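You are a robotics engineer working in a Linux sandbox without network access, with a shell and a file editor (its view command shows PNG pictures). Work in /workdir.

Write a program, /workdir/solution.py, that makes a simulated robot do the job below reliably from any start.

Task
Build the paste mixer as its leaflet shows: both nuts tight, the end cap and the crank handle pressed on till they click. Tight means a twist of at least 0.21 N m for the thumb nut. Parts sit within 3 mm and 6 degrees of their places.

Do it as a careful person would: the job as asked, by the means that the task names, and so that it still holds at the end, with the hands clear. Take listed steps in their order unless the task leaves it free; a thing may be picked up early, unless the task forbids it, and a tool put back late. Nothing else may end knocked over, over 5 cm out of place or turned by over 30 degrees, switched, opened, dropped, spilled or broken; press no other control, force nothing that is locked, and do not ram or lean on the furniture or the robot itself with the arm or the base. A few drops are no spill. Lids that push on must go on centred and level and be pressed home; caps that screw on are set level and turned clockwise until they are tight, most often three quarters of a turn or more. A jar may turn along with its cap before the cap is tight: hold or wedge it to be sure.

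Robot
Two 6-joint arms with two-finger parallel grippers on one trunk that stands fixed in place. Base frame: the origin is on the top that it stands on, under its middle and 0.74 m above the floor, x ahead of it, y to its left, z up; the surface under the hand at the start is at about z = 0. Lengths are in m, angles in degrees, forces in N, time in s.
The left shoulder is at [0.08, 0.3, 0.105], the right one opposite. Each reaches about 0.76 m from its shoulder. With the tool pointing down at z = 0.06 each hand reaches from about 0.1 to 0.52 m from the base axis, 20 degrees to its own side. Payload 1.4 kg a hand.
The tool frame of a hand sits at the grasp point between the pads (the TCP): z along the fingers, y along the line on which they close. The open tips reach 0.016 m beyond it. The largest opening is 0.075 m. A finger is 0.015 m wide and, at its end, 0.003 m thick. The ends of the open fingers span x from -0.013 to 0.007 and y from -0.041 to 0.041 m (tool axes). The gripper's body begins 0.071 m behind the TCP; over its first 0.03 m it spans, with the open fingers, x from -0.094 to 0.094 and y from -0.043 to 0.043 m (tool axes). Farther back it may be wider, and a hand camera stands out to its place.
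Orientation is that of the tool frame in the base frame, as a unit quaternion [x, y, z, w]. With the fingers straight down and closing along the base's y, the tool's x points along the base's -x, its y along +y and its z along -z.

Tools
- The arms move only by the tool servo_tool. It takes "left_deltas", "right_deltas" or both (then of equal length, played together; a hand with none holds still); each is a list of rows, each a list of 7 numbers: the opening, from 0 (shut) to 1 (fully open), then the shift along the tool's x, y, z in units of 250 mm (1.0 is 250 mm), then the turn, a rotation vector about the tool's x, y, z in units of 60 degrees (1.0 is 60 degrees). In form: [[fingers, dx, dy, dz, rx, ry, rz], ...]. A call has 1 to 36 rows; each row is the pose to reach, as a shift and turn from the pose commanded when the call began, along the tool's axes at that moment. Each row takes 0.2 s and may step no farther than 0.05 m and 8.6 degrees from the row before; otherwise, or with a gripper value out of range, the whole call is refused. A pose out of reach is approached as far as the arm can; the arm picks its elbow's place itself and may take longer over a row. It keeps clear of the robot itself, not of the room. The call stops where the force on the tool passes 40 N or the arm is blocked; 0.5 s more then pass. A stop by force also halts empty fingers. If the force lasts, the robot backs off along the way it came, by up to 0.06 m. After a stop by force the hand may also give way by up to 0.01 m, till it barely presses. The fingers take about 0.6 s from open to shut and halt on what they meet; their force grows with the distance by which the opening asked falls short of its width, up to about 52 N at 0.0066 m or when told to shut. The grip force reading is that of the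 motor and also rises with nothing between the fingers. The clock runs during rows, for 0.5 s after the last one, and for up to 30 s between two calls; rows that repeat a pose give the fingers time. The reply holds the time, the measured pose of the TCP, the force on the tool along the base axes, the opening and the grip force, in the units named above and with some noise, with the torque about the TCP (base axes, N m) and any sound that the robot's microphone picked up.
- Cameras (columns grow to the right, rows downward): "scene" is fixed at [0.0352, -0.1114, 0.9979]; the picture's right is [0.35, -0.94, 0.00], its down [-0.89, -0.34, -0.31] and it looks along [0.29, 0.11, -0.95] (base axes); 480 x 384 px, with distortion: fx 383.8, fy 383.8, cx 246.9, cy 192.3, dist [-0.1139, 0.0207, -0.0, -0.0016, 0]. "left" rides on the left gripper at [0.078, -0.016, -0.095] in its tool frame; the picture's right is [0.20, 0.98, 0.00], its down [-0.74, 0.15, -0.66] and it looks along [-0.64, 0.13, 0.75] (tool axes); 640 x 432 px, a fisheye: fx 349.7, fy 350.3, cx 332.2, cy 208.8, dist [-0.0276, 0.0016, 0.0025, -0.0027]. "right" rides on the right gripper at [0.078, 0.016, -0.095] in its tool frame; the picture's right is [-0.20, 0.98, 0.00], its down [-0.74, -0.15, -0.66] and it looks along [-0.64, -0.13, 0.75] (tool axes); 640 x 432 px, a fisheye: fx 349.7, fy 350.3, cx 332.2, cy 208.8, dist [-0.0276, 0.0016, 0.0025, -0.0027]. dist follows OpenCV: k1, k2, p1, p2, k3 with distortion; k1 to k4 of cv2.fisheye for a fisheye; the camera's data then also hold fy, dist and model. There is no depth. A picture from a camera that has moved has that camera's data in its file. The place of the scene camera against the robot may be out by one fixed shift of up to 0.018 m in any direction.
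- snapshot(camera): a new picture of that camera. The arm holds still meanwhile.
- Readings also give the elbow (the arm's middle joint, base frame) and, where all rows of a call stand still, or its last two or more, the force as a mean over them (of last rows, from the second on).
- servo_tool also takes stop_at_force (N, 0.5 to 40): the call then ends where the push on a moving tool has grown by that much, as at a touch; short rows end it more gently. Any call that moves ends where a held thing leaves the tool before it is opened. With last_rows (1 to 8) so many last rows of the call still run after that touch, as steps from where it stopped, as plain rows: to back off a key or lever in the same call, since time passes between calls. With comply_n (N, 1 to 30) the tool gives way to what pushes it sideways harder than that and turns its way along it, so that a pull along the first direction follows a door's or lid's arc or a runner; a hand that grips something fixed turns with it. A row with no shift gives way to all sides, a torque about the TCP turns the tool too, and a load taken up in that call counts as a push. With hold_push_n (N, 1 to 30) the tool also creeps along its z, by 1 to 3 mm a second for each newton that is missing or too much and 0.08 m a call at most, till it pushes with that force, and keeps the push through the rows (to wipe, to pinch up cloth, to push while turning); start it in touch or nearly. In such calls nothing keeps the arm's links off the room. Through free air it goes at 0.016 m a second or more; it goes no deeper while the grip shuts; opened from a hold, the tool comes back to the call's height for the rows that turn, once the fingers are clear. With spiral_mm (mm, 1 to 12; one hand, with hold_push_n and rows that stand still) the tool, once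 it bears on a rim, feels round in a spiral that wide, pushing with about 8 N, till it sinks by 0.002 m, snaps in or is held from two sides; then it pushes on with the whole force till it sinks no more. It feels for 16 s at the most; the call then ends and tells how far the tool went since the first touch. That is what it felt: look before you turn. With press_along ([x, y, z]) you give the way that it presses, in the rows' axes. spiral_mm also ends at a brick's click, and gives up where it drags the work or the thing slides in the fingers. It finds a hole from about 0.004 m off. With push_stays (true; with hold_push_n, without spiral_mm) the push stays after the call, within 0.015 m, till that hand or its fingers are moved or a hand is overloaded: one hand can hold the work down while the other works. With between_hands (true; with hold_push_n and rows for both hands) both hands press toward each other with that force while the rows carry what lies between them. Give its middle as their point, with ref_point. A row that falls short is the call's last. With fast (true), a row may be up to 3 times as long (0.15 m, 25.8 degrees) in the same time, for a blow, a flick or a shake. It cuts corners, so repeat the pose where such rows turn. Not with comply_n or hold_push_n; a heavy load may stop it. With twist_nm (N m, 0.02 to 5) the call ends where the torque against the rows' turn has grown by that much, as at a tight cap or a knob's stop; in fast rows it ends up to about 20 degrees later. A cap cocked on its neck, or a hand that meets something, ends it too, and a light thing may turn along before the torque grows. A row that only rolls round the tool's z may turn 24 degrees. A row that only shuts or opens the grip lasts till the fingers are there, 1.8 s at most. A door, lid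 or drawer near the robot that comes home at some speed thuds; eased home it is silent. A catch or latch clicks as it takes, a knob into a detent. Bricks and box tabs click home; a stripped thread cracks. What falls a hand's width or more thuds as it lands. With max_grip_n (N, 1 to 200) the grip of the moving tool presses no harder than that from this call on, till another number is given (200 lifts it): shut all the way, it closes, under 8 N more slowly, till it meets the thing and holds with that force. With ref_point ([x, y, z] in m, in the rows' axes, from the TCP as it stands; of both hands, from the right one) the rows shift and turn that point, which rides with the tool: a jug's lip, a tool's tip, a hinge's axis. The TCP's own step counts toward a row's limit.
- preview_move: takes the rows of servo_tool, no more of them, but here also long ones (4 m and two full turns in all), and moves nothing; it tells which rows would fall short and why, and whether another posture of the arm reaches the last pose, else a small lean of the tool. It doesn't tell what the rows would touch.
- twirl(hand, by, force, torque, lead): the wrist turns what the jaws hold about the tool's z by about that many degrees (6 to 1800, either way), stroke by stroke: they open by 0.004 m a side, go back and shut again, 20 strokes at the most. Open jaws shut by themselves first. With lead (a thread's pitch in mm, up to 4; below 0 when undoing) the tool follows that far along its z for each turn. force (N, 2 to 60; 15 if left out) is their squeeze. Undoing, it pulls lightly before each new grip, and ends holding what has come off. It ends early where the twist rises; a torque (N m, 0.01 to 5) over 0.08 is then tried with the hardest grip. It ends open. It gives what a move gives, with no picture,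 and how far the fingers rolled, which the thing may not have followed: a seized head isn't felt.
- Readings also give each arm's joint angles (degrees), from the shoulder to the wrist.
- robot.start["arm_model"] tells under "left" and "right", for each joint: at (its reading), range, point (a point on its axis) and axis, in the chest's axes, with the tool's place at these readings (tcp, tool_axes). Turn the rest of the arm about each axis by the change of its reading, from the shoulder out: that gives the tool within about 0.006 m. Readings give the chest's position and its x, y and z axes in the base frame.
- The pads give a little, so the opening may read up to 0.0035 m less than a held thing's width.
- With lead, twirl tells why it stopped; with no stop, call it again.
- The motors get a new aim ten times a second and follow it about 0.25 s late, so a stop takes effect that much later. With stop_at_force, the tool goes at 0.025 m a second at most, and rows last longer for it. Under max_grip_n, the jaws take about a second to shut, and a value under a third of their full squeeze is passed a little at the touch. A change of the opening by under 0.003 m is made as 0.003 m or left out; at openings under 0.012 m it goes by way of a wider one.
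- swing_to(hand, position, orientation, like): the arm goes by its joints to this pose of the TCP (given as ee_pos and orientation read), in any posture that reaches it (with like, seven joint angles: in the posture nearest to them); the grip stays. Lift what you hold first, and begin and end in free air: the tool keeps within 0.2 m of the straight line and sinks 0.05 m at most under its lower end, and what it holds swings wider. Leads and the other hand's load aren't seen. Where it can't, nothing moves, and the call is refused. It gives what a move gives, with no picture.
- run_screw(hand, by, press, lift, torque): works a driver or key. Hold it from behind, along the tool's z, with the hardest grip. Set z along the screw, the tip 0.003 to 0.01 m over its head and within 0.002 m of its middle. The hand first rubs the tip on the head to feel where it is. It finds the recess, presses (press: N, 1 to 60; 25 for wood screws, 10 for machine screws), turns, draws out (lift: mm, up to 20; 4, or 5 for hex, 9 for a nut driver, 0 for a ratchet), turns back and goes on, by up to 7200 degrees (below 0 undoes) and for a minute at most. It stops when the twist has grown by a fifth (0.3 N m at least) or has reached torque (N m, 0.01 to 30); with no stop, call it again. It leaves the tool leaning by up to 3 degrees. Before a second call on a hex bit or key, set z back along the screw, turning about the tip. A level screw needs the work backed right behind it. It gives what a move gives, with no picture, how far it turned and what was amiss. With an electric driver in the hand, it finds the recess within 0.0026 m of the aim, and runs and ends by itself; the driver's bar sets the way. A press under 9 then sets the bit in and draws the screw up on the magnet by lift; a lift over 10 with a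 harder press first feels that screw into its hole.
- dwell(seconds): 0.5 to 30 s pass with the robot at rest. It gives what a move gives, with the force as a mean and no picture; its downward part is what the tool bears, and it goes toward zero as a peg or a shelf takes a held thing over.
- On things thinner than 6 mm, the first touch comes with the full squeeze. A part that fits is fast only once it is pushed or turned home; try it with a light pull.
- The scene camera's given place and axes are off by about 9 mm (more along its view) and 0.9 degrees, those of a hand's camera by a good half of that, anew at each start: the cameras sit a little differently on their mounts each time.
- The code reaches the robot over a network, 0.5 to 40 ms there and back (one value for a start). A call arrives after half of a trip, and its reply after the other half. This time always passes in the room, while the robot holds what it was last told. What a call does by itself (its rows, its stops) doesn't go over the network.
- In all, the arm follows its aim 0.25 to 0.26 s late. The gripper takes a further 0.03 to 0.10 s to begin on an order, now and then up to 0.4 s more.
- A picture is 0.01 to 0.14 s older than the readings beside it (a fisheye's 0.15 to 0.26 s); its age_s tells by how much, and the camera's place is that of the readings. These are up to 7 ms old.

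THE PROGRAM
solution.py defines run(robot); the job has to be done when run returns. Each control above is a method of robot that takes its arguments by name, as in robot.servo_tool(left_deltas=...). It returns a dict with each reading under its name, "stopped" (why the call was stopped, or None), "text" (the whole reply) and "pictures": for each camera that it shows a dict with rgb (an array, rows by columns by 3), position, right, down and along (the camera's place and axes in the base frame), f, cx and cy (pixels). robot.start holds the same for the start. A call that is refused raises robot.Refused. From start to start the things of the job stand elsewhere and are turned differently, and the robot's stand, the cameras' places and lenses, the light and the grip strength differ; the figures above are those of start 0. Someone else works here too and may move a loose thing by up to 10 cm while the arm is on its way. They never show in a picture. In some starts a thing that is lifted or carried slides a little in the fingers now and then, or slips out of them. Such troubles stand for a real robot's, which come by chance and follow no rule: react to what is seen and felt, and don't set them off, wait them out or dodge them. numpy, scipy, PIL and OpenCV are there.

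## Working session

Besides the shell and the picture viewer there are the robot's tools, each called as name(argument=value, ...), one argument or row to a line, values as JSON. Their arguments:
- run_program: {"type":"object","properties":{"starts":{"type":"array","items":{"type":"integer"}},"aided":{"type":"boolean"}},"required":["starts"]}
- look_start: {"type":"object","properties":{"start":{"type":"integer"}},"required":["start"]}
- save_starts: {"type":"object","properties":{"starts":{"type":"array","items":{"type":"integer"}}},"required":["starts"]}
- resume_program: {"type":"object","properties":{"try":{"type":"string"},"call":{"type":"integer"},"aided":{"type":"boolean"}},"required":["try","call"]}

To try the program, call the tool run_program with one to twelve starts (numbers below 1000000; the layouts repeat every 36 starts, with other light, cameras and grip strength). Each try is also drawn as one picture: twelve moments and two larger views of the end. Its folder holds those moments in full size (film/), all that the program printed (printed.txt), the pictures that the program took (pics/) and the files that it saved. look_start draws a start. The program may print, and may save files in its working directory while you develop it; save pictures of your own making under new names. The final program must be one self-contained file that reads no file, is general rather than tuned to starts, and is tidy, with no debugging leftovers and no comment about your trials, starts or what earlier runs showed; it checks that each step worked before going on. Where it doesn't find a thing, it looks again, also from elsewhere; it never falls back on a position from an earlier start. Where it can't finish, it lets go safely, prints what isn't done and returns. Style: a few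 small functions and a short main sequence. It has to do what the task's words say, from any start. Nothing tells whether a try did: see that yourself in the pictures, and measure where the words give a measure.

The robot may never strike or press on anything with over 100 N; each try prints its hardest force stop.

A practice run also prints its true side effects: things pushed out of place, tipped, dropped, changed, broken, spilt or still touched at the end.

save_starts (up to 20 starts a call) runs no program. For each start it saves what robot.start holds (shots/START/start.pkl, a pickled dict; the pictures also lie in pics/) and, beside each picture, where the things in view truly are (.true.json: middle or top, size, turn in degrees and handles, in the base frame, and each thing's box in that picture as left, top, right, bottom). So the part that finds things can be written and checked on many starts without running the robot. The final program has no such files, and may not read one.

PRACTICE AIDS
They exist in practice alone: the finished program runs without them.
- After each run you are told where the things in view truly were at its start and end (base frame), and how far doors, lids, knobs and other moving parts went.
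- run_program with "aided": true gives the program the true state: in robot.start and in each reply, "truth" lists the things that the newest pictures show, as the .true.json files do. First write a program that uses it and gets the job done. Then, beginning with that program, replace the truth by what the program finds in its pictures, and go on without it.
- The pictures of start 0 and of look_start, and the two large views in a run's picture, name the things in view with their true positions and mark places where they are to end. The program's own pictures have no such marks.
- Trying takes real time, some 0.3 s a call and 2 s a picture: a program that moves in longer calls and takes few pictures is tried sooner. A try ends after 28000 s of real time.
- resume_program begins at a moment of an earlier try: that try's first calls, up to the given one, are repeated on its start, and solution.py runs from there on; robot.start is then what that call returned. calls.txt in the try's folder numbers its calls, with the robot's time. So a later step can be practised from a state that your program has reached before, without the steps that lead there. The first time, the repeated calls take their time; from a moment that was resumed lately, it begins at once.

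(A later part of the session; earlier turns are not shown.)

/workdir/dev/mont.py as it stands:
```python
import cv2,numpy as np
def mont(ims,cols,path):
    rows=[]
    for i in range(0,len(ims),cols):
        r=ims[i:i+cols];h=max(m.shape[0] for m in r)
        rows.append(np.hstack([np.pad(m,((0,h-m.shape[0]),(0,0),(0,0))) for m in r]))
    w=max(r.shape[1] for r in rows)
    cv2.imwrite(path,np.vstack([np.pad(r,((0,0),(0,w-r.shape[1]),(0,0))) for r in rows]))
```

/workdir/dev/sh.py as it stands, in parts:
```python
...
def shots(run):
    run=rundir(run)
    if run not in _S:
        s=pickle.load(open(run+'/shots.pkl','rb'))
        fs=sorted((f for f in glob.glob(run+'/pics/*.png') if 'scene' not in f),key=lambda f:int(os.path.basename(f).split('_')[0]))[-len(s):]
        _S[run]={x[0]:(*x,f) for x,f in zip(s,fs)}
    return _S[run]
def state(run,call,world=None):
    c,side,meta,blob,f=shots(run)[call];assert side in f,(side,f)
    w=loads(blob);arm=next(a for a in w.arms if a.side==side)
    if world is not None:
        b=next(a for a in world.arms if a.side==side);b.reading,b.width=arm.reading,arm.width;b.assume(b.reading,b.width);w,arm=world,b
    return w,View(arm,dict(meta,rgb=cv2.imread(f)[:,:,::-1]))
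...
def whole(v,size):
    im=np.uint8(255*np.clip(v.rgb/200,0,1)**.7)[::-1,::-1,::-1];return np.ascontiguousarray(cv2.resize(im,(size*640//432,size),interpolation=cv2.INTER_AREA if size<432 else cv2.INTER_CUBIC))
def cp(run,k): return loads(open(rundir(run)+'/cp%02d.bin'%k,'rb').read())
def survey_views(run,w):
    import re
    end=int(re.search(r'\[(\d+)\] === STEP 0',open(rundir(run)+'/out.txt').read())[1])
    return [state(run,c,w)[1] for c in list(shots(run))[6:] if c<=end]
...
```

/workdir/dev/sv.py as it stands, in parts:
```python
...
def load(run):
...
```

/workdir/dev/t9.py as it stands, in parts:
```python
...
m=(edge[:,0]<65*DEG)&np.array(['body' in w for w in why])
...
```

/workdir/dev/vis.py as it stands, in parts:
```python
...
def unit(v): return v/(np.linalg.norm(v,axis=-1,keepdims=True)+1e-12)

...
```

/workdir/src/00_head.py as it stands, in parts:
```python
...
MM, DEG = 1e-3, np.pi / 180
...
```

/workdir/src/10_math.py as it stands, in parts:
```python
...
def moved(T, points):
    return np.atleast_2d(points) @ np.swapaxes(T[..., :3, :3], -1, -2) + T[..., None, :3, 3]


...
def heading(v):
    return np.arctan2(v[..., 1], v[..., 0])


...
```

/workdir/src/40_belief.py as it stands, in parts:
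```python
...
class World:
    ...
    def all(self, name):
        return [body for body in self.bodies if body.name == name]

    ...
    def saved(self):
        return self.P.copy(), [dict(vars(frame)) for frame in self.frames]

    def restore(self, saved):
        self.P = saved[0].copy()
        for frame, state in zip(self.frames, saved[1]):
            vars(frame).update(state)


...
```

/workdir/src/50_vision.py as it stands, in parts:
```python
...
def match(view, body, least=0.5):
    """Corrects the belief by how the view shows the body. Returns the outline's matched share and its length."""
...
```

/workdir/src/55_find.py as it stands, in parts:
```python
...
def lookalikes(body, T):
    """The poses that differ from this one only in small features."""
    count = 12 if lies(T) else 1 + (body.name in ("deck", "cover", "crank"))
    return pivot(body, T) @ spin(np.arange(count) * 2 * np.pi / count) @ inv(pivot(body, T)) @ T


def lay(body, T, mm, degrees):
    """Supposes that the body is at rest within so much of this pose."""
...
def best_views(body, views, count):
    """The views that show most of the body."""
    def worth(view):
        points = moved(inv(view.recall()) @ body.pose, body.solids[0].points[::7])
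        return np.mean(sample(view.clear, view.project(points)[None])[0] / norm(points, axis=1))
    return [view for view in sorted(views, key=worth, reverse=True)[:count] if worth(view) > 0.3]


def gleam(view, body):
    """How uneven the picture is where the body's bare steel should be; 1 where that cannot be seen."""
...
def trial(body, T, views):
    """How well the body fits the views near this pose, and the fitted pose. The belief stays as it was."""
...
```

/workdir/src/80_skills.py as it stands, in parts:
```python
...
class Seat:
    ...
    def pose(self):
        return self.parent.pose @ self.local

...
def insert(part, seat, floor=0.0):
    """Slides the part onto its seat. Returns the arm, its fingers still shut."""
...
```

run_program(
  starts=[24,60,96,35,71,68,28,27,65,61,69,70],
  aided=true,
)

```text
start 24: the program ran to its end; ended at 1848 s after 1513 calls; force stops 0; side effects: none; picture: runs/048_start24/film.png
truly, at the start (base frame, m): mixer base middle [0.367, 0.421, 0.066], turned -93.0 degrees; mixer bowl middle [0.167, 0.637, 0.024], turned -130.0 degrees; gear deck middle [0.381, 0.728, 0.024], turned -72.0 degrees; gear cover middle [0.491, 0.724, 0.015], turned -92.0 degrees; long sleeve middle [0.245, 0.239, 0.028], turned 34.0 degrees; short sleeve middle [0.294, 0.214, 0.015], turned 36.0 degrees; beater middle [0.227, 0.324, 0.013], turned -172.0 degrees; small gear middle [0.131, 0.18, 0.01], turned 57.0 degrees; long sleeve middle [0.47, 0.409, 0.028], turned -39.0 degrees; short sleeve middle [0.239, 0.466, 0.015], turned -134.0 degrees; beater middle [0.45, 0.007, 0.013], turned -116.0 degrees; small gear middle [0.087, 0.425, 0.01], turned 69.0 degrees; bush middle [0.546, 0.098, 0.004], turned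 -41.0 degrees; drive gear middle [0.228, 0.043, 0.035], turned 59.0 degrees; crank arm middle [0.374, 0.105, 0.015], turned 55.0 degrees; thumb nut middle [0.187, 0.244, 0.007], turned 0.0 degrees
truly, at the end (base frame, m): mixer base middle [0.367, 0.421, 0.066], turned -93.0 degrees; mixer bowl middle [0.367, 0.421, 0.04], turned -160.0 degrees; gear deck middle [0.367, 0.422, 0.085], turned 87.0 degrees; gear cover middle [0.491, 0.724, 0.015], turned -92.0 degrees; long sleeve middle [0.363, 0.318, 0.044], turned 1.0 degrees; short sleeve middle [0.294, 0.214, 0.015], turned 36.0 degrees; beater middle [0.284, 0.468, 0.013], turned 6.0 degrees; small gear middle [0.131, 0.18, 0.01], turned 57.0 degrees; long sleeve middle [0.372, 0.525, 0.044], turned -26.0 degrees; short sleeve middle [0.217, 0.461, 0.015], turned -154.0 degrees; beater middle [0.45, 0.007, 0.013], turned -116.0 degrees; small gear middle [0.087, 0.425, 0.01], turned 69.0 degrees; bush middle [0.364, 0.362, 0.082], turned 2.0 degrees; drive gear middle [0.228, 0.043, 0.035], turned 59.0 degrees; crank arm middle [0.374, 0.105, 0.015], turned 55.0 degrees; thumb nut middle [0.187, 0.244, 0.007], turned 0.0 degrees
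Setback: the beater sits badly in the fingers
Setback: stopped in row 9 (left hand): the held thing left the tool; the commanded pose is now the measured one
Setback: the beater is nowhere to be seen
Setback: the beater is nowhere to be seen
Setback: the beater is nowhere to be seen
Setback: the beater is nowhere to be seen
Setback: the beater is nowhere to be seen
Setback: the beater is nowhere to be seen
Setback: the beater is nowhere to be seen
Setback: the beater is nowhere to be seen
Not done: the beater and all that follows it.

start 60: the program ran to its end; ended at 2342 s after 1746 calls; force stops 0; side effects: mx nut0 is still touched; picture: runs/048_start60/film.png
truly, at the start (base frame, m): mixer base middle [0.367, 0.421, 0.066], turned -93.0 degrees; mixer bowl middle [0.167, 0.637, 0.024], turned -130.0 degrees; gear deck middle [0.381, 0.728, 0.024], turned -72.0 degrees; gear cover middle [0.491, 0.724, 0.015], turned -92.0 degrees; long sleeve middle [0.245, 0.239, 0.028], turned 34.0 degrees; short sleeve middle [0.294, 0.214, 0.015], turned 36.0 degrees; beater middle [0.227, 0.324, 0.013], turned -172.0 degrees; small gear middle [0.131, 0.18, 0.01], turned 57.0 degrees; long sleeve middle [0.47, 0.409, 0.028], turned -39.0 degrees; short sleeve middle [0.239, 0.466, 0.015], turned -134.0 degrees; beater middle [0.45, 0.007, 0.013], turned -116.0 degrees; bush middle [0.546, 0.098, 0.004], turned -41.0 degrees; drive gear middle [0.228, 0.043, 0.035], turned 59.0 degrees; crank arm middle [0.374, 0.105, 0.015], turned 55.0 degrees; thumb nut middle [0.187, 0.244, 0.007], turned 0.0 degrees; thumb nut middle [0.488, 0.352, 0.007], turned -14.0 degrees
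truly, at the end (base frame, m): mixer base middle [0.326, 0.431, 0.066], turned -72.0 degrees; mixer bowl middle [0.322, 0.43, 0.04], turned -125.0 degrees; gear deck middle [0.326, 0.431, 0.085], turned -72.0 degrees; gear cover middle [0.326, 0.432, 0.11], turned -72.0 degrees; long sleeve middle [0.358, 0.332, 0.044], turned 22.0 degrees; short sleeve middle [0.357, 0.332, 0.093], turned -20.0 degrees; small gear middle [0.321, 0.449, 0.095], turned -137.0 degrees; long sleeve middle [0.295, 0.53, 0.044], turned -15.0 degrees; small gear middle [0.331, 0.414, 0.095], turned -115.0 degrees; drive gear middle [0.345, 0.373, 0.12], turned -166.0 degrees; crank arm middle [0.374, 0.105, 0.015], turned 55.0 degrees; thumb nut middle [0.357, 0.332, 0.12], turned -137.0 degrees; thumb nut middle [0.294, 0.53, 0.12], turned -46.0 degrees; crank handle middle [0.437, 0.081, 0.011], turned -150.0 degrees; end cap middle [0.324, 0.259, 0.007], turned -124.0 degrees; beater block middle [0.465, 0.195, 0.03], turned -90.0 degrees
Setback: the deck is not in the fingers
Setback: the nut is not quite home
Setback: the nut does not get tight
Setback: the nut does not get tight
Setback: the nut does not get tight
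Setback: the nut does not get tight

start 96: the program ran to its end; ended at 1183 s after 1079 calls; force stops 0; side effects: none; picture: runs/048_start96/film.png
truly, at the start (base frame, m): mixer base middle [0.367, 0.421, 0.066], turned -93.0 degrees; mixer bowl middle [0.167, 0.637, 0.024], turned -130.0 degrees; gear deck middle [0.381, 0.728, 0.024], turned -72.0 degrees; gear cover middle [0.491, 0.724, 0.015], turned -92.0 degrees; long sleeve middle [0.245, 0.239, 0.028], turned 34.0 degrees; short sleeve middle [0.294, 0.214, 0.015], turned 36.0 degrees; beater middle [0.227, 0.324, 0.013], turned -172.0 degrees; small gear middle [0.131, 0.18, 0.01], turned 57.0 degrees; long sleeve middle [0.47, 0.409, 0.028], turned -39.0 degrees; short sleeve middle [0.239, 0.466, 0.015], turned -134.0 degrees; beater middle [0.45, 0.007, 0.013], turned -116.0 degrees; small gear middle [0.087, 0.425, 0.01], turned 69.0 degrees; bush middle [0.546, 0.098, 0.004], turned -41.0 degrees; drive gear middle [0.228, 0.043, 0.035], turned 59.0 degrees; crank arm middle [0.374, 0.105, 0.015], turned 55.0 degrees; thumb nut middle [0.187, 0.244, 0.007], turned 0.0 degrees
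truly, at the end (base frame, m): mixer base middle [0.367, 0.421, 0.066], turned -93.0 degrees; mixer bowl middle [0.367, 0.422, 0.04], turned -145.0 degrees; gear deck middle [0.367, 0.422, 0.085], turned 87.0 degrees; gear cover middle [0.367, 0.422, 0.11], turned -93.0 degrees; drive gear middle [0.363, 0.361, 0.118], turned 173.0 degrees; crank arm middle [0.354, 0.34, 0.145], turned -96.0 degrees; thumb nut middle [0.362, 0.317, 0.12], turned -142.0 degrees; thumb nut middle [0.372, 0.525, 0.12], turned -50.0 degrees; crank handle middle [0.349, 0.317, 0.155], turned -102.0 degrees; end cap middle [0.356, 0.361, 0.15], turned -72.0 degrees; boiler middle [0.27, -0.24, 0.033], turned -90.0 degrees; petal basket middle [0.375, -0.25, 0.025], turned -90.0 degrees; column middle [0.265, -0.135, 0.024], turned -90.0 degrees; dome middle [0.365, -0.155, 0.029], turned -90.0 degrees; flask middle [0.26, -0.645, 0.028], turned -90.0 degrees; swan neck middle [0.465, -0.18, 0.058], turned -90.0 degrees
Setback: the bowl was not where it had been seen
The paste mixer is built.

start 35: the program ran to its end; ended at 1197 s after 1084 calls; force stops 0; side effects: none; picture: runs/048_start35/film.png
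truly, at the start (base frame, m): mixer base middle [0.365, -0.166, 0.066], turned -91.0 degrees; mixer bowl middle [0.283, 0.057, 0.024], turned -87.0 degrees; gear deck middle [0.392, 0.093, 0.025], turned -88.0 degrees; gear cover middle [0.474, 0.095, 0.015], turned -88.0 degrees; long sleeve middle [0.177, -0.094, 0.028], turned 99.0 degrees; short sleeve middle [0.107, -0.063, 0.015], turned -142.0 degrees; beater middle [0.36, -0.353, 0.013], turned 51.0 degrees; small gear middle [0.274, -0.613, 0.01], turned 14.0 degrees; long sleeve middle [0.229, 0.168, 0.028], turned -147.0 degrees; beater middle [0.522, -0.543, 0.013], turned 19.0 degrees; small gear middle [0.251, -0.395, 0.01], turned 95.0 degrees; bush middle [0.516, -0.292, 0.004], turned -46.0 degrees; drive gear middle [0.371, -0.459, 0.035], turned -43.0 degrees; crank arm middle [0.513, -0.117, 0.015], turned -150.0 degrees; thumb nut middle [0.245, -0.28, 0.007], turned -19.0 degrees; thumb nut middle [0.13, -0.468, 0.007], turned 159.0 degrees
truly, at the end (base frame, m): mixer base middle [0.364, -0.166, 0.066], turned -91.0 degrees; mixer bowl middle [0.365, -0.166, 0.04], turned -120.0 degrees; gear deck middle [0.365, -0.166, 0.085], turned -91.0 degrees; gear cover middle [0.364, -0.166, 0.11], turned -91.0 degrees; long sleeve middle [0.367, -0.062, 0.044], turned 99.0 degrees; short sleeve middle [0.362, -0.27, 0.093], turned 112.0 degrees; beater middle [0.365, -0.147, 0.064], turned 58.0 degrees; small gear middle [0.365, -0.148, 0.095], turned 148.0 degrees; long sleeve middle [0.363, -0.27, 0.044], turned 167.0 degrees; short sleeve middle [0.366, -0.062, 0.093], turned 137.0 degrees; beater middle [0.364, -0.184, 0.064], turned 104.0 degrees; small gear middle [0.364, -0.184, 0.095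], turned 104.0 degrees; bush middle [0.364, -0.227, 0.082], turned -29.0 degrees; drive gear middle [0.363, -0.228, 0.121], turned 1.0 degrees; crank arm middle [0.363, -0.25, 0.148], turned -89.0 degrees; thumb nut middle [0.366, -0.062, 0.12], turned 47.0 degrees
The paste mixer is built.

start 71: the program ran to its end; ended at 1270 s after 1123 calls; force stops 0; side effects: none; picture: runs/048_start71/film.png
truly, at the start (base frame, m): mixer base middle [0.365, -0.166, 0.066], turned -91.0 degrees; mixer bowl middle [0.283, 0.057, 0.024], turned -87.0 degrees; gear deck middle [0.392, 0.093, 0.025], turned -88.0 degrees; gear cover middle [0.474, 0.095, 0.015], turned -88.0 degrees; long sleeve middle [0.177, -0.094, 0.028], turned 99.0 degrees; short sleeve middle [0.107, -0.063, 0.015], turned -142.0 degrees; beater middle [0.36, -0.353, 0.013], turned 51.0 degrees; small gear middle [0.274, -0.613, 0.01], turned 14.0 degrees; long sleeve middle [0.229, 0.168, 0.028], turned -147.0 degrees; short sleeve middle [0.26, -0.087, 0.015], turned 167.0 degrees; beater middle [0.522, -0.543, 0.013], turned 19.0 degrees; small gear middle [0.251, -0.395, 0.01], turned 95.0 degrees; bush middle [0.516, -0.292, 0.004], turned -46.0 degrees; drive gear middle [0.371, -0.459, 0.035], turned -43.0 degrees; crank arm middle [0.513, -0.117, 0.015], turned -150.0 degrees; thumb nut middle [0.245, -0.28, 0.007], turned -19.0 degrees
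truly, at the end (base frame, m): mixer base middle [0.364, -0.166, 0.066], turned -91.0 degrees; mixer bowl middle [0.365, -0.166, 0.04], turned -103.0 degrees; gear deck middle [0.364, -0.167, 0.085], turned -91.0 degrees; gear cover middle [0.365, -0.166, 0.11], turned -91.0 degrees; long sleeve middle [0.367, -0.062, 0.044], turned 113.0 degrees; short sleeve middle [0.362, -0.27, 0.093], turned 52.0 degrees; beater middle [0.365, -0.149, 0.064], turned 28.0 degrees; small gear middle [0.365, -0.149, 0.095], turned 118.0 degrees; long sleeve middle [0.363, -0.27, 0.044], turned 166.0 degrees; short sleeve middle [0.367, -0.062, 0.093], turned 151.0 degrees; beater middle [0.364, -0.185, 0.064], turned 74.0 degrees; small gear middle [0.364, -0.185, 0.095], turned -106.0 degrees; bush middle [0.363, -0.228, 0.082], turned -30.0 degrees; drive gear middle [0.363, -0.228, 0.12], turned 2.0 degrees; crank arm middle [0.364, -0.249, 0.148], turned -88.0 degrees; thumb nut middle [0.367, -0.062, 0.12], turned -86.0 degrees
The paste mixer is built.

start 68: the program ran to its end; ended at 338 s after 295 calls; force stops 0; side effects: none; picture: runs/048_start68/film.png
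truly, at the start (base frame, m): mixer base middle [0.355, 0.53, 0.066], turned -90.0 degrees; mixer bowl middle [0.118, 0.684, 0.024], turned 11.0 degrees; gear deck middle [0.358, 0.828, 0.025], turned -97.0 degrees; gear cover middle [0.439, 0.819, 0.015], turned -97.0 degrees; long sleeve middle [0.503, 0.608, 0.028], turned 73.0 degrees; short sleeve middle [0.239, 0.57, 0.015], turned 101.0 degrees; beater middle [0.54, 0.198, 0.013], turned -66.0 degrees; small gear middle [0.482, 0.461, 0.01], turned -75.0 degrees; long sleeve middle [0.509, 0.555, 0.028], turned 40.0 degrees; short sleeve middle [0.219, 0.516, 0.015], turned -50.0 degrees; beater middle [0.391, 0.346, 0.013], turned -34.0 degrees; small gear middle [0.335, 0.215, 0.01], turned 48.0 degrees; drive gear middle [0.258, 0.192, 0.035], turned -97.0 degrees; crank arm middle [0.129, 0.497, 0.015], turned -56.0 degrees; thumb nut middle [0.286, 0.341, 0.007], turned 98.0 degrees; thumb nut middle [0.183, 0.23, 0.007], turned 50.0 degrees
truly, at the end (base frame, m): mixer base middle [0.355, 0.53, 0.066], turned -90.0 degrees; mixer bowl middle [0.118, 0.684, 0.024], turned 11.0 degrees; gear deck middle [0.358, 0.828, 0.025], turned -97.0 degrees; gear cover middle [0.439, 0.819, 0.015], turned -97.0 degrees; long sleeve middle [0.503, 0.608, 0.028], turned 73.0 degrees; short sleeve middle [0.239, 0.57, 0.015], turned 101.0 degrees; beater middle [0.54, 0.198, 0.013], turned -66.0 degrees; small gear middle [0.482, 0.461, 0.01], turned -75.0 degrees; long sleeve middle [0.509, 0.555, 0.028], turned 40.0 degrees; short sleeve middle [0.219, 0.516, 0.015], turned -50.0 degrees; beater middle [0.391, 0.346, 0.013], turned -34.0 degrees; small gear middle [0.335, 0.215, 0.01], turned 48.0 degrees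; bush middle [0.223, 0.117, 0.004], turned -85.0 degrees; drive gear middle [0.258, 0.192, 0.035], turned -97.0 degrees; crank arm middle [0.129, 0.497, 0.015], turned -56.0 degrees; thumb nut middle [0.286, 0.341, 0.007], turned 98.0 degrees
Setback: the base is nowhere to be seen
Setback: the base is nowhere to be seen
Setback: the base is nowhere to be seen
Not done: everything.

start 28: the program ran to its end; ended at 1594 s after 1410 calls; force stops 0; side effects: none; picture: runs/048_start28/film.png
truly, at the start (base frame, m): mixer base middle [0.412, 0.113, 0.066], turned 89.0 degrees; mixer bowl middle [0.271, 0.351, 0.024], turned -84.0 degrees; gear deck middle [0.411, 0.382, 0.025], turned -88.0 degrees; gear cover middle [0.493, 0.385, 0.015], turned -88.0 degrees; long sleeve middle [0.261, 0.222, 0.028], turned 59.0 degrees; short sleeve middle [0.161, 0.401, 0.015], turned 52.0 degrees; beater middle [0.287, -0.213, 0.013], turned 28.0 degrees; small gear middle [0.167, 0.126, 0.01], turned 165.0 degrees; long sleeve middle [0.287, 0.016, 0.028], turned -5.0 degrees; beater middle [0.397, -0.18, 0.013], turned 120.0 degrees; small gear middle [0.542, -0.133, 0.01], turned -124.0 degrees; bush middle [0.16, -0.108, 0.004], turned -171.0 degrees; drive gear middle [0.176, 0.033, 0.035], turned 80.0 degrees; crank arm middle [0.357, -0.098, 0.015], turned 60.0 degrees; thumb nut middle [0.304, 0.138, 0.007], turned -164.0 degrees; thumb nut middle [0.248, -0.066, 0.007], turned -57.0 degrees
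truly, at the end (base frame, m): mixer base middle [0.412, 0.113, 0.066], turned 89.0 degrees; mixer bowl middle [0.412, 0.113, 0.04], turned 139.0 degrees; gear deck middle [0.411, 0.113, 0.085], turned -91.0 degrees; gear cover middle [0.412, 0.113, 0.11], turned -91.0 degrees; long sleeve middle [0.41, 0.009, 0.044], turned 24.0 degrees; short sleeve middle [0.41, 0.009, 0.093], turned 133.0 degrees; drive gear middle [0.41, 0.052, 0.12], turned 92.0 degrees; crank arm middle [0.411, 0.03, 0.148], turned -88.0 degrees; thumb nut middle [0.414, 0.217, 0.12], turned -111.0 degrees; thumb nut middle [0.41, 0.009, 0.12], turned -64.0 degrees; crank handle middle [0.412, 0.006, 0.157], turned -142.0 degrees; end cap middle [0.411, 0.051, 0.153], turned 38.0 degrees; column middle [0.265, -0.435, 0.024], turned -90.0 degrees; boiler middle [0.27, -0.54, 0.033], turned -90.0 degrees; dome middle [0.365, -0.455, 0.029], turned -90.0 degrees; plate rest middle [0.451, 0.383, 0.006], turned -88.0 degrees
Setback: the bowl was not where it had been seen
Setback: the small gear was not where it had been seen
The paste mixer is built.

start 27: the program ran to its end; ended at 1264 s after 1121 calls; force stops 0; side effects: none; picture: runs/048_start27/film.png
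truly, at the start (base frame, m): mixer base middle [0.355, 0.13, 0.066], turned -90.0 degrees; mixer bowl middle [0.216, 0.399, 0.024], turned 58.0 degrees; gear deck middle [0.392, 0.399, 0.025], turned -88.0 degrees; gear cover middle [0.473, 0.403, 0.015], turned -88.0 degrees; long sleeve middle [0.305, -0.103, 0.028], turned 175.0 degrees; short sleeve middle [0.329, 0.335, 0.015], turned 79.0 degrees; beater middle [0.203, 0.085, 0.013], turned -167.0 degrees; small gear middle [0.389, -0.276, 0.01], turned -166.0 degrees; long sleeve middle [0.512, 0.058, 0.028], turned 93.0 degrees; short sleeve middle [0.382, -0.041, 0.015], turned 119.0 degrees; beater middle [0.38, -0.161, 0.013], turned -178.0 degrees; small gear middle [0.467, 0.113, 0.01], turned 5.0 degrees; bush middle [0.207, -0.078, 0.004], turned 119.0 degrees; drive gear middle [0.232, -0.257, 0.035], turned -164.0 degrees; crank arm middle [0.123, -0.081, 0.015], turned 30.0 degrees; thumb nut middle [0.105, 0.049, 0.007], turned -48.0 degrees
truly, at the end (base frame, m): mixer base middle [0.355, 0.13, 0.066], turned -90.0 degrees; mixer bowl middle [0.355, 0.13, 0.04], turned 27.0 degrees; gear deck middle [0.355, 0.129, 0.085], turned -90.0 degrees; gear cover middle [0.356, 0.13, 0.11], turned -90.0 degrees; long sleeve middle [0.355, 0.026, 0.044], turned -155.0 degrees; short sleeve middle [0.355, 0.234, 0.093], turned 69.0 degrees; long sleeve middle [0.355, 0.234, 0.044], turned 112.0 degrees; drive gear middle [0.355, 0.068, 0.12], turned -91.0 degrees; crank arm middle [0.355, 0.046, 0.148], turned -91.0 degrees; thumb nut middle [0.355, 0.234, 0.12], turned -37.0 degrees; thumb nut middle [0.355, 0.026, 0.12], turned -119.0 degrees; crank handle middle [0.355, 0.022, 0.157], turned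 -177.0 degrees; end cap middle [0.355, 0.067, 0.153], turned -86.0 degrees; column middle [0.265, -0.435, 0.024], turned -90.0 degrees; boiler middle [0.27, -0.54, 0.033], turned -90.0 degrees; dome middle [0.365, -0.455, 0.029], turned -90.0 degrees
Setback: the short sleeve was not where it had been seen
Setback: the cap was not where it had been seen
The paste mixer is built.

start 65: the program ran to its end; ended at 1403 s after 1235 calls; force stops 0; side effects: none; picture: runs/048_start65/film.png
truly, at the start (base frame, m): mixer base middle [0.355, 0.03, 0.066], turned -90.0 degrees; mixer bowl middle [0.229, 0.279, 0.024], turned -87.0 degrees; gear deck middle [0.406, 0.294, 0.025], turned -94.0 degrees; gear cover middle [0.487, 0.288, 0.015], turned -94.0 degrees; short sleeve middle [0.474, 0.107, 0.015], turned -176.0 degrees; beater middle [0.455, -0.359, 0.013], turned -63.0 degrees; small gear middle [0.665, -0.126, 0.01], turned 49.0 degrees; long sleeve middle [0.191, 0.042, 0.028], turned -101.0 degrees; short sleeve middle [0.458, -0.04, 0.015], turned -34.0 degrees; beater middle [0.312, -0.394, 0.013], turned -13.0 degrees; small gear middle [0.297, -0.209, 0.01], turned -178.0 degrees; drive gear middle [0.324, -0.293, 0.035], turned -5.0 degrees; crank arm middle [0.381, -0.181, 0.015], turned 70.0 degrees; thumb nut middle [0.142, -0.056, 0.007], turned 177.0 degrees; crank handle middle [0.171, -0.327, 0.011], turned 167.0 degrees; plate rest middle [0.445, 0.291, 0.006], turned -94.0 degrees
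truly, at the end (base frame, m): mixer base middle [0.355, 0.03, 0.066], turned -90.0 degrees; mixer bowl middle [0.356, 0.03, 0.04], turned 168.0 degrees; gear deck middle [0.355, 0.03, 0.085], turned -90.0 degrees; gear cover middle [0.355, 0.029, 0.11], turned -90.0 degrees; long sleeve middle [0.355, -0.074, 0.044], turned -149.0 degrees; long sleeve middle [0.355, 0.134, 0.044], turned -85.0 degrees; short sleeve middle [0.355, -0.074, 0.093], turned -4.0 degrees; bush middle [0.355, -0.031, 0.082], turned -110.0 degrees; drive gear middle [0.355, -0.033, 0.121], turned 84.0 degrees; crank arm middle [0.352, -0.056, 0.148], turned -96.0 degrees; thumb nut middle [0.355, -0.074, 0.12], turned 159.0 degrees; thumb nut middle [0.355, 0.134, 0.12], turned -54.0 degrees; crank handle middle [0.349, -0.08, 0.156], turned -95.0 degrees; end cap middle [0.354, -0.035, 0.153], turned -1.0 degrees; column middle [0.265, -0.535, 0.024], turned -90.0 degrees; dome middle [0.365, -0.555, 0.029], turned -90.0 degrees
Setback: the drive gear was not where it had been seen
Setback: the nut is not in the fingers
Setback: the handle has not clicked
The paste mixer is built.

start 61: the program ran to its end; ended at 1250 s after 1089 calls; force stops 0; side effects: none; picture: runs/048_start61/film.png
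truly, at the start (base frame, m): mixer base middle [0.355, -0.02, 0.066], turned -90.0 degrees; mixer bowl middle [0.188, 0.275, 0.024], turned -177.0 degrees; gear deck middle [0.338, 0.285, 0.025], turned -92.0 degrees; gear cover middle [0.42, 0.282, 0.015], turned -92.0 degrees; long sleeve middle [0.217, 0.15, 0.028], turned 26.0 degrees; short sleeve middle [0.273, 0.152, 0.015], turned 61.0 degrees; beater middle [0.221, -0.255, 0.013], turned 124.0 degrees; small gear middle [0.175, -0.068, 0.01], turned -93.0 degrees; long sleeve middle [0.108, -0.073, 0.028], turned 23.0 degrees; short sleeve middle [0.351, -0.203, 0.015], turned -82.0 degrees; beater middle [0.157, -0.369, 0.013], turned 168.0 degrees; small gear middle [0.459, -0.389, 0.01], turned 79.0 degrees; bush middle [0.252, 0.07, 0.004], turned -166.0 degrees; drive gear middle [0.363, -0.331, 0.035], turned -61.0 degrees; crank arm middle [0.242, -0.15, 0.015], turned 79.0 degrees; thumb nut middle [0.134, 0.061, 0.007], turned 168.0 degrees
truly, at the end (base frame, m): mixer base middle [0.355, -0.02, 0.066], turned -90.0 degrees; mixer bowl middle [0.354, -0.02, 0.04], turned 63.0 degrees; gear deck middle [0.355, -0.02, 0.085], turned -90.0 degrees; gear cover middle [0.355, -0.02, 0.11], turned -90.0 degrees; long sleeve middle [0.355, 0.084, 0.044], turned 11.0 degrees; short sleeve middle [0.355, 0.084, 0.093], turned 31.0 degrees; beater middle [0.355, -0.002, 0.064], turned 120.0 degrees; small gear middle [0.356, -0.039, 0.095], turned -105.0 degrees; long sleeve middle [0.355, -0.124, 0.044], turned -112.0 degrees; short sleeve middle [0.355, -0.124, 0.093], turned -7.0 degrees; beater middle [0.356, -0.039, 0.064], turned 75.0 degrees; small gear middle [0.354, -0.001, 0.095], turned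 120.0 degrees; bush middle [0.355, -0.081, 0.082], turned 150.0 degrees; drive gear middle [0.355, -0.082, 0.121], turned 0.0 degrees; crank arm middle [0.355, -0.105, 0.148], turned -90.0 degrees; thumb nut middle [0.355, -0.124, 0.12], turned 87.0 degrees
The paste mixer is built.

start 69: the program ran to its end; ended at 1411 s after 1231 calls; force stops 0; side effects: none; picture: runs/048_start69/film.png
truly, at the start (base frame, m): mixer base middle [0.41, 0.132, 0.066], turned 89.0 degrees; mixer bowl middle [0.202, 0.34, 0.024], turned -128.0 degrees; gear deck middle [0.382, 0.426, 0.025], turned -76.0 degrees; gear cover middle [0.462, 0.447, 0.015], turned -76.0 degrees; long sleeve middle [0.275, 0.085, 0.028], turned -44.0 degrees; short sleeve middle [0.151, 0.168, 0.015], turned 56.0 degrees; beater middle [0.373, -0.28, 0.013], turned 95.0 degrees; small gear middle [0.039, -0.117, 0.01], turned 47.0 degrees; long sleeve middle [0.215, 0.125, 0.028], turned -172.0 degrees; short sleeve middle [0.248, 0.19, 0.015], turned 137.0 degrees; beater middle [0.353, -0.027, 0.013], turned 44.0 degrees; small gear middle [0.284, 0.025, 0.01], turned 99.0 degrees; bush middle [0.393, -0.211, 0.004], turned -32.0 degrees; drive gear middle [0.29, -0.171, 0.035], turned 25.0 degrees; crank arm middle [0.231, 0.023, 0.015], turned 84.0 degrees; thumb nut middle [0.38, -0.1, 0.007], turned 4.0 degrees
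truly, at the end (base frame, m): mixer base middle [0.41, 0.132, 0.066], turned 89.0 degrees; mixer bowl middle [0.41, 0.131, 0.04], turned 94.0 degrees; gear deck middle [0.409, 0.131, 0.085], turned -91.0 degrees; gear cover middle [0.409, 0.131, 0.11], turned -91.0 degrees; drive gear middle [0.408, 0.069, 0.121], turned 94.0 degrees; crank arm middle [0.409, 0.047, 0.148], turned -86.0 degrees; thumb nut middle [0.412, 0.236, 0.12], turned 26.0 degrees; thumb nut middle [0.407, 0.028, 0.12], turned 178.0 degrees; crank handle middle [0.411, 0.023, 0.157], turned 162.0 degrees; end cap middle [0.408, 0.068, 0.153], turned -135.0 degrees; column middle [0.265, -0.435, 0.024], turned -90.0 degrees; boiler middle [0.27, -0.54, 0.033], turned -90.0 degrees; dome middle [0.365, -0.455, 0.029], turned -90.0 degrees; plate rest middle [0.421, 0.436, 0.006], turned -76.0 degrees; petal basket middle [0.375, -0.55, 0.025], turned -90.0 degrees; swan neck middle [0.465, -0.48, 0.058], turned -90.0 degrees
Setback: the drive gear was not where it had been seen
The paste mixer is built.

start 70: the program ran to its end; ended at 1330 s after 1148 calls; force stops 0; side effects: none; picture: runs/048_start70/film.png
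truly, at the start (base frame, m): mixer base middle [0.332, -0.068, 0.066], turned -91.0 degrees; mixer bowl middle [0.181, 0.155, 0.024], turned 119.0 degrees; gear deck middle [0.404, 0.218, 0.025], turned -90.0 degrees; gear cover middle [0.486, 0.218, 0.015], turned -90.0 degrees; long sleeve middle [0.293, 0.157, 0.028], turned 147.0 degrees; short sleeve middle [0.411, -0.227, 0.015], turned 40.0 degrees; beater middle [0.366, -0.438, 0.013], turned -21.0 degrees; small gear middle [0.544, -0.23, 0.01], turned -87.0 degrees; long sleeve middle [0.227, -0.169, 0.028], turned 16.0 degrees; short sleeve middle [0.492, 0.013, 0.015], turned -89.0 degrees; beater middle [0.376, -0.296, 0.013], turned 90.0 degrees; small gear middle [0.151, -0.38, 0.01], turned -80.0 degrees; bush middle [0.214, -0.331, 0.004], turned 120.0 degrees; drive gear middle [0.277, -0.282, 0.035], turned -155.0 degrees; crank arm middle [0.46, 0.065, 0.015], turned 8.0 degrees; crank handle middle [0.454, -0.153, 0.011], turned 128.0 degrees
truly, at the end (base frame, m): mixer base middle [0.331, -0.068, 0.066], turned -91.0 degrees; mixer bowl middle [0.332, -0.069, 0.04], turned 88.0 degrees; gear deck middle [0.332, -0.068, 0.085], turned -91.0 degrees; gear cover middle [0.331, -0.069, 0.11], turned -91.0 degrees; long sleeve middle [0.333, 0.036, 0.044], turned 146.0 degrees; short sleeve middle [0.329, -0.172, 0.093], turned 83.0 degrees; beater middle [0.332, -0.086, 0.064], turned 74.0 degrees; small gear middle [0.332, -0.086, 0.095], turned -16.0 degrees; long sleeve middle [0.33, -0.172, 0.044], turned 44.0 degrees; beater middle [0.333, -0.051, 0.064], turned 59.0 degrees; small gear middle [0.333, -0.051, 0.095], turned 59.0 degrees; bush middle [0.331, -0.129, 0.082], turned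 -136.0 degrees; drive gear middle [0.331, -0.131, 0.121], turned -88.0 degrees; crank arm middle [0.331, -0.153, 0.148], turned -88.0 degrees; thumb nut middle [0.33, -0.172, 0.12], turned -154.0 degrees; crank handle middle [0.332, -0.177, 0.156], turned -105.0 degrees
The paste mixer is built.
```

look_start(
  start=28,
)

```text
t: 0.0
left_ee_pos: [0.3979, 0.2968, 0.1021]
left_orientation: [0.001, 1.0, -0.003, -0.01]
left_force: [-0.9, -0.7, -0.2]
left_moment: [0.01, -0.03, 0.0]
left_grip_width: 0.0751
left_grip_force: 0.0
left_joint angles: [0.4, 25.7, 0.0, 78.4, 77.1, 89.7, 0.3]
left_elbow: [0.1949, 0.299, 0.343]
right_ee_pos: [0.3971, -0.2966, 0.1205]
right_orientation: [0.0, 1.0, 0.002, -0.016]
right_force: [0.4, 0.5, -0.1]
right_moment: [0.03, 0.02, 0.01]
right_grip_width: 0.0751
right_grip_force: 0.1
right_joint angles: [0.4, 26.3, 0.0, 73.4, 82.1, 89.8, 0.4]
right_elbow: [0.1971, -0.2991, 0.3422]
chest position: [-0.0, 0.0, 0.105]
chest axes: [[1.0, 0.0, 0.0], [0.0, 1.0, 0.0], [0.0, 0.0, 1.0]]
pictures: runs/049_start28/pics/000_scene.png, runs/049_start28/pics/000_right.png, runs/049_start28/pics/000_left.png
```

```bash
cd /workdir; python3 - <<'E'
import json,glob
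for s in range(24):
    ts={}
    for f in glob.glob('shots/%d/pics/*.true.json'%s):
        j=json.load(open(f));j=j if isinstance(j,list) else j.get('things',j)
        for t in j: ts[t['name']]=t
    print(s,ts.get('mixer base',{}).get('yaw'),ts.get('gear deck',{}).get('yaw'),ts.get('gear cover',{}).get('yaw'),end=' | ')
print(ts['mixer base'])
E
for s in 24 60 96 68; do echo == $s; awk '/=== STEP 0/{exit} 1' runs/048_start$s/out.txt | grep -v "fingers\|heard" | cut -c1-150 | head -9; done
```

```text
0 -88.0 -86.0 -86.0 | 1 -94.0 92.0 -87.0 | 2 -90.0 -87.0 -87.0 | 3 -90.0 90.0 -90.0 | 4 -81.0 -78.0 -78.0 | 5 -90.0 -94.0 -94.0 | 6 -90.0 -98.0 -98.0 | 7 -92.0 97.0 -90.0 | 8 -90.0 -93.0 -93.0 | 9 -89.0 -85.0 -85.0 | 10 89.0 -90.0 -90.0 | 11 91.0 -91.0 -91.0 | 12 -92.0 -86.0 -86.0 | 13 -90.0 -110.0 -103.0 | 14 -84.0 -91.0 -91.0 | 15 -85.0 -86.0 -86.0 | 16 -90.0 -93.0 -93.0 | 17 -90.0 -94.0 -94.0 | 18 -90.0 -80.0 -80.0 | 19 -87.0 -90.0 -90.0 | 20 -77.0 -91.0 -91.0 | 21 -88.0 -92.0 -92.0 | 22 -77.0 -95.0 -95.0 | 23 -91.0 -85.0 -90.0 | {'name': 'mixer base', 'centre': [0.324, 0.003, 0.066], 'size': [0.25, 0.128, 0.131], 'yaw': -91.0, 'tilt': 0, 'foot_top_z': [0.0, 0.131], 'box': [-39, -153, 180, 94]}
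== 24
[99] base [0. 0. 0. 0. 0. 0.]
[99] base [0.5 0.3 0.8 0.7 0.3 0.9 0.8 0.5 0.9 0.9 0.7 0.7]
[99] base [0.2 0.4 0.2 0.2 0.2 0.2 0.4 0.2 0.3 0.7 0. 0.4]
[99] base [0. 0. 0. 0. 0. 0.]
[99] base [0.8 0.9 1. 1. 0.8 0.9 0.6 0.6 0.9 0.9 1. ]
[99] leaflet [0.8 1. 1. 0.9 0.7 0.7 1. 1. 1. 1. 1. 0.9 0.9 0.5]
[127] locate deck 0.76 (array([380. , 730. , 13.8]), False)
[127] locate cover 0.99 (array([487.7, 727.7, 12.3]), False)
[127] locate stand 0.87 (array([464.3, 196.2, -0. ]), False)
== 60
[99] base [0. 0. 0. 0. 0. 0.]
[99] base [0.2 0.4 0.2 0.2 0.3 0.2 0.2 0.5 0.4 0.7 0.3 0.1]
[99] base [0.6 0.4 0.8 0.5 0.5 0.5 0.8 0.8 0.9 0.9 0.7 1. ]
[99] base [0. 0. 0. 0. 0. 0.]
[99] base [0.6 0.8 1. 0.6 0.9 0.7 0.9 0.8 0.9 1. 0.7 1. ]
[99] leaflet [0.9 1. 0.9 1. 0.8 0.7 1. 1. 0.9 0.8 1. 1. ]
[127] locate deck 0.64 (array([370.3, 731.7, 13.7]), False)
[127] locate cover 0.98 (array([478.1, 730.6, 11.8]), False)
[127] locate stand 0.87 (array([460.3, 198.5, 0. ]), False)
== 96
[99] base [0. 0. 0. 0. 0. 0.]
[99] base [0.5 0.7 0.9 1. 0.8 1. 0.9 0.7 1. 0.8 1. 0.7]
[99] leaflet [0.8 1. 1. 0.9 1. 0.7 0.7 1. 0.9 1. 1. 0.6 1. ]
[127] locate deck 0.79 (array([365.4, 733.3, 13.2]), False)
[127] locate cover 0.98 (array([474.1, 733.6, 11.2]), False)
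[127] locate stand 0.9 (array([457.2, 200.8, 0. ]), False)
[127] locate bowl 1.15 (array([150.9, 640.1, 0. ]), False)
[127] locate drive gear 0.88 (array([222.3, 42.6, 0. ]), False)
[127] locate long sleeve 0.96 (array([457.8, 416.9, 0. ]), False)
== 68
[99] base [0. 0. 0. 0. 0.]
[99] base [0. 0. 0. 0. 0.]
[99] base [0.1 0.1 0.1 0.1 0.1 0. 0.1 0. 0.1 0.1 0.1 0.2 0.1 0.2 0.1 0.3]
[99] base [0. 0. 0. 0. 0.]
[99] base [0. 0. 0. 0. 0.]
[99] base [0.1 0.1 0.1 0.1 0.1 0.1 0. 0.1 0.1 0.1 0.1 0.1 0.2 0.2 0.2 0.2]
[99] base [0. 0. 0. 0. 0.]
[99] base [0. 0. 0. 0. 0. 0.]
[99] base [0.1 0.1 0.1 0. 0.1 0.1 0.1 0.1 0. 0.2 0.1 0.1 0.1 0.2 0.1 0.2]
```

```bash
cd /workdir && python3 - <<'E'
import sys;sys.path.insert(0,'/workdir/dev')
from sh import *
ims=[cv2.resize(cv2.imread('runs/049_start28/pics/000_scene.png'),(675,540))]
run='runs/048_start24';w=cp(run,0);V=survey_views(run,w);d=w.all('deck')[0]
for v in best_views(d,V,3): ims.append(whole(v,460))
mont(ims,2,'view/m.png')
for s in (24,60,96):
    run='runs/048_start%d'%s;w=cp(run,0);V=survey_views(run,w);d=w.all('deck')[0]
    print(s,heading(d.pose[:3,0])/DEG,d.pose[2,:],w.all('base')[0].centre)
    for T in lookalikes(d,d.pose):
        sc,U=trial(d,T,V);sv=w.saved();lay(d,U,.5,1);print(round(sc,2),heading(U[:3,0])/DEG,U[2],[round(gleam(v,d),3) for v in best_views(d,V,4)],[round(match(v,d)[0],2) for v in best_views(d,V,4)]);w.restore(sv)
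E
```

```text
24 108.32810270416917 [-0.06 -0.17  0.98  0.01] [0.36 0.42 0.07]
0.74 108.35634644876502 [-0.06 -0.17  0.98  0.01] [0.014, 0.021, 0.033, 0.026] [0.97, 0.95, 0.94, 0.93]
0.44 -69.98042986672756 [-0.01 -0.17  0.99  0.01] [0.135, 0.244, 0.419, 0.245] [0.46, 0.47, 0.44, 0.48]
60 108.97075692940281 [-0.06 -0.17  0.98  0.01] [0.36 0.42 0.07]
0.64 108.95444620682171 [-0.06 -0.17  0.98  0.01] [0.007, 0.014, 0.019, 0.021] [0.98, 0.95, 0.93, 0.95]
0.46 -69.42245555022969 [-0.01 -0.17  0.99  0.01] [0.14, 0.13, 0.255, 0.317] [0.47, 0.46, 0.44, 0.47]
96 108.99512844691297 [-0.06 -0.17  0.98  0.01] [0.35 0.43 0.07]
0.8 109.0240490840564 [-0.06 -0.17  0.98  0.01] [0.021, 0.028, 0.022, 0.022] [0.96, 0.96, 0.96, 0.92]
0.46 -69.42332550521176 [-0.   -0.16  0.99  0.01] [0.146, 0.231, 0.191, 0.212] [0.46, 0.45, 0.46, 0.46]
```

View /workdir/view/m.png

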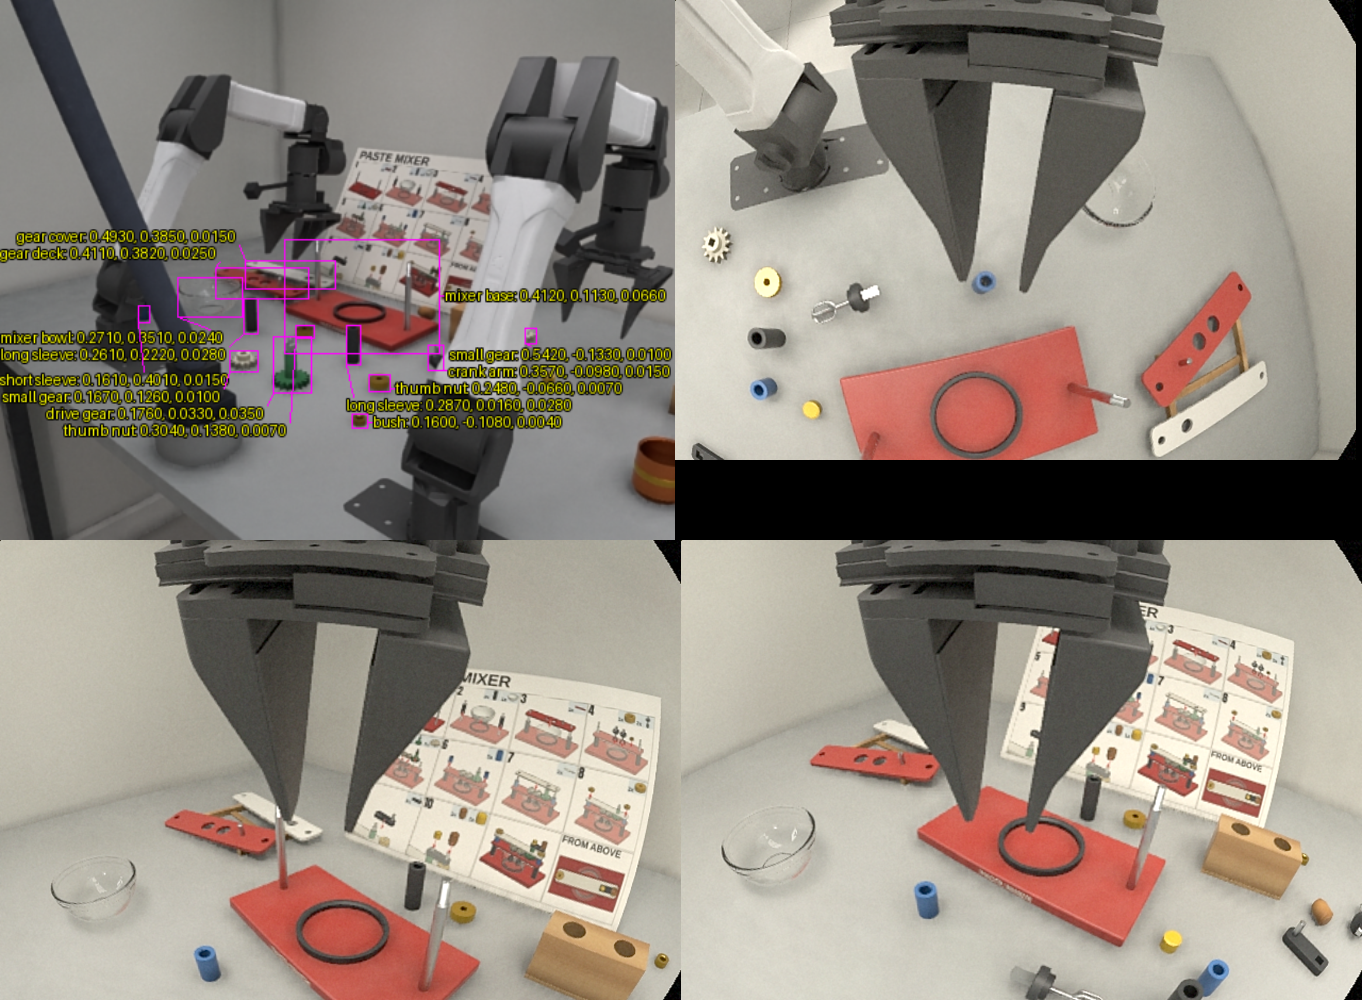

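```bash
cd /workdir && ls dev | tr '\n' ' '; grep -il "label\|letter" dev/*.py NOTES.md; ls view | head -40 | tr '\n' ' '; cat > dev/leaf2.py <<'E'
import sys;sys.path.insert(0,'/workdir/dev')
from sh import *
import sh
best=[]
for run in ('runs/048_start28','runs/048_start65','runs/048_start69','runs/048_start70'):
    for c,(cc,side,meta,blob,f) in shots(run).items():
        p=np.array(meta['position']);best.append((run,c,p,np.array(meta['along']),np.array(meta['down'])))
L={r:cp(r,0).all('leaflet')[0].pose for r in set(b[0] for b in best)}
ims=[]
for u,v in ((.05,.05),(.15,.05),(-.05,.05),(-.15,.05)):
    def sc(b):
        t=moved(L[b[0]],np.array([u,v*.57,v]))[0];d=t-b[2]
        return norm(d)+10*(unit(d)@unit(b[3]-.35*b[4])<.86)+.15*(1-unit(d)@[.87,0,-.5])
    for b in sorted(best,key=sc)[:1]:
        w,vw=state(b[0],b[1]);ims.append(whole(vw,480))
mont(ims,2,'view/m.png')
E
python3 dev/leaf2.py
```

```text
a1.py a2.py a3.py an.py balls.py base0.py basetrack.py batch.py build.py bw.py cal1.py cal2.py cal3.py capx.py collect.py crop.py crop2.py dims.py e1.py e10.py e11.py e2.py e3.py e4.py e5.py e6.py e7.py e8.py e9.py ed.py fake.py ff.py final.py fing.py fing2.py fitdims.py fitdims2.py g82.py g82b.py hole.py hooks.py inv.py jolts.py kin.py lagdeck.py lagy.py light.py mont.py mv.py near.py nf.py off.py pl.py pp.py pq.py pt.py seen.py sh.py sh18.py sq0.py sq1.py st.sh stat.py sum.py sv.py svall.sh t1.py t2.py t3.py t4.py t5.py t6.py t7.py t8.py t9.py vis.py why.py dev/hooks.py
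m.png m0.png m1.png m2.png s0.png 
```

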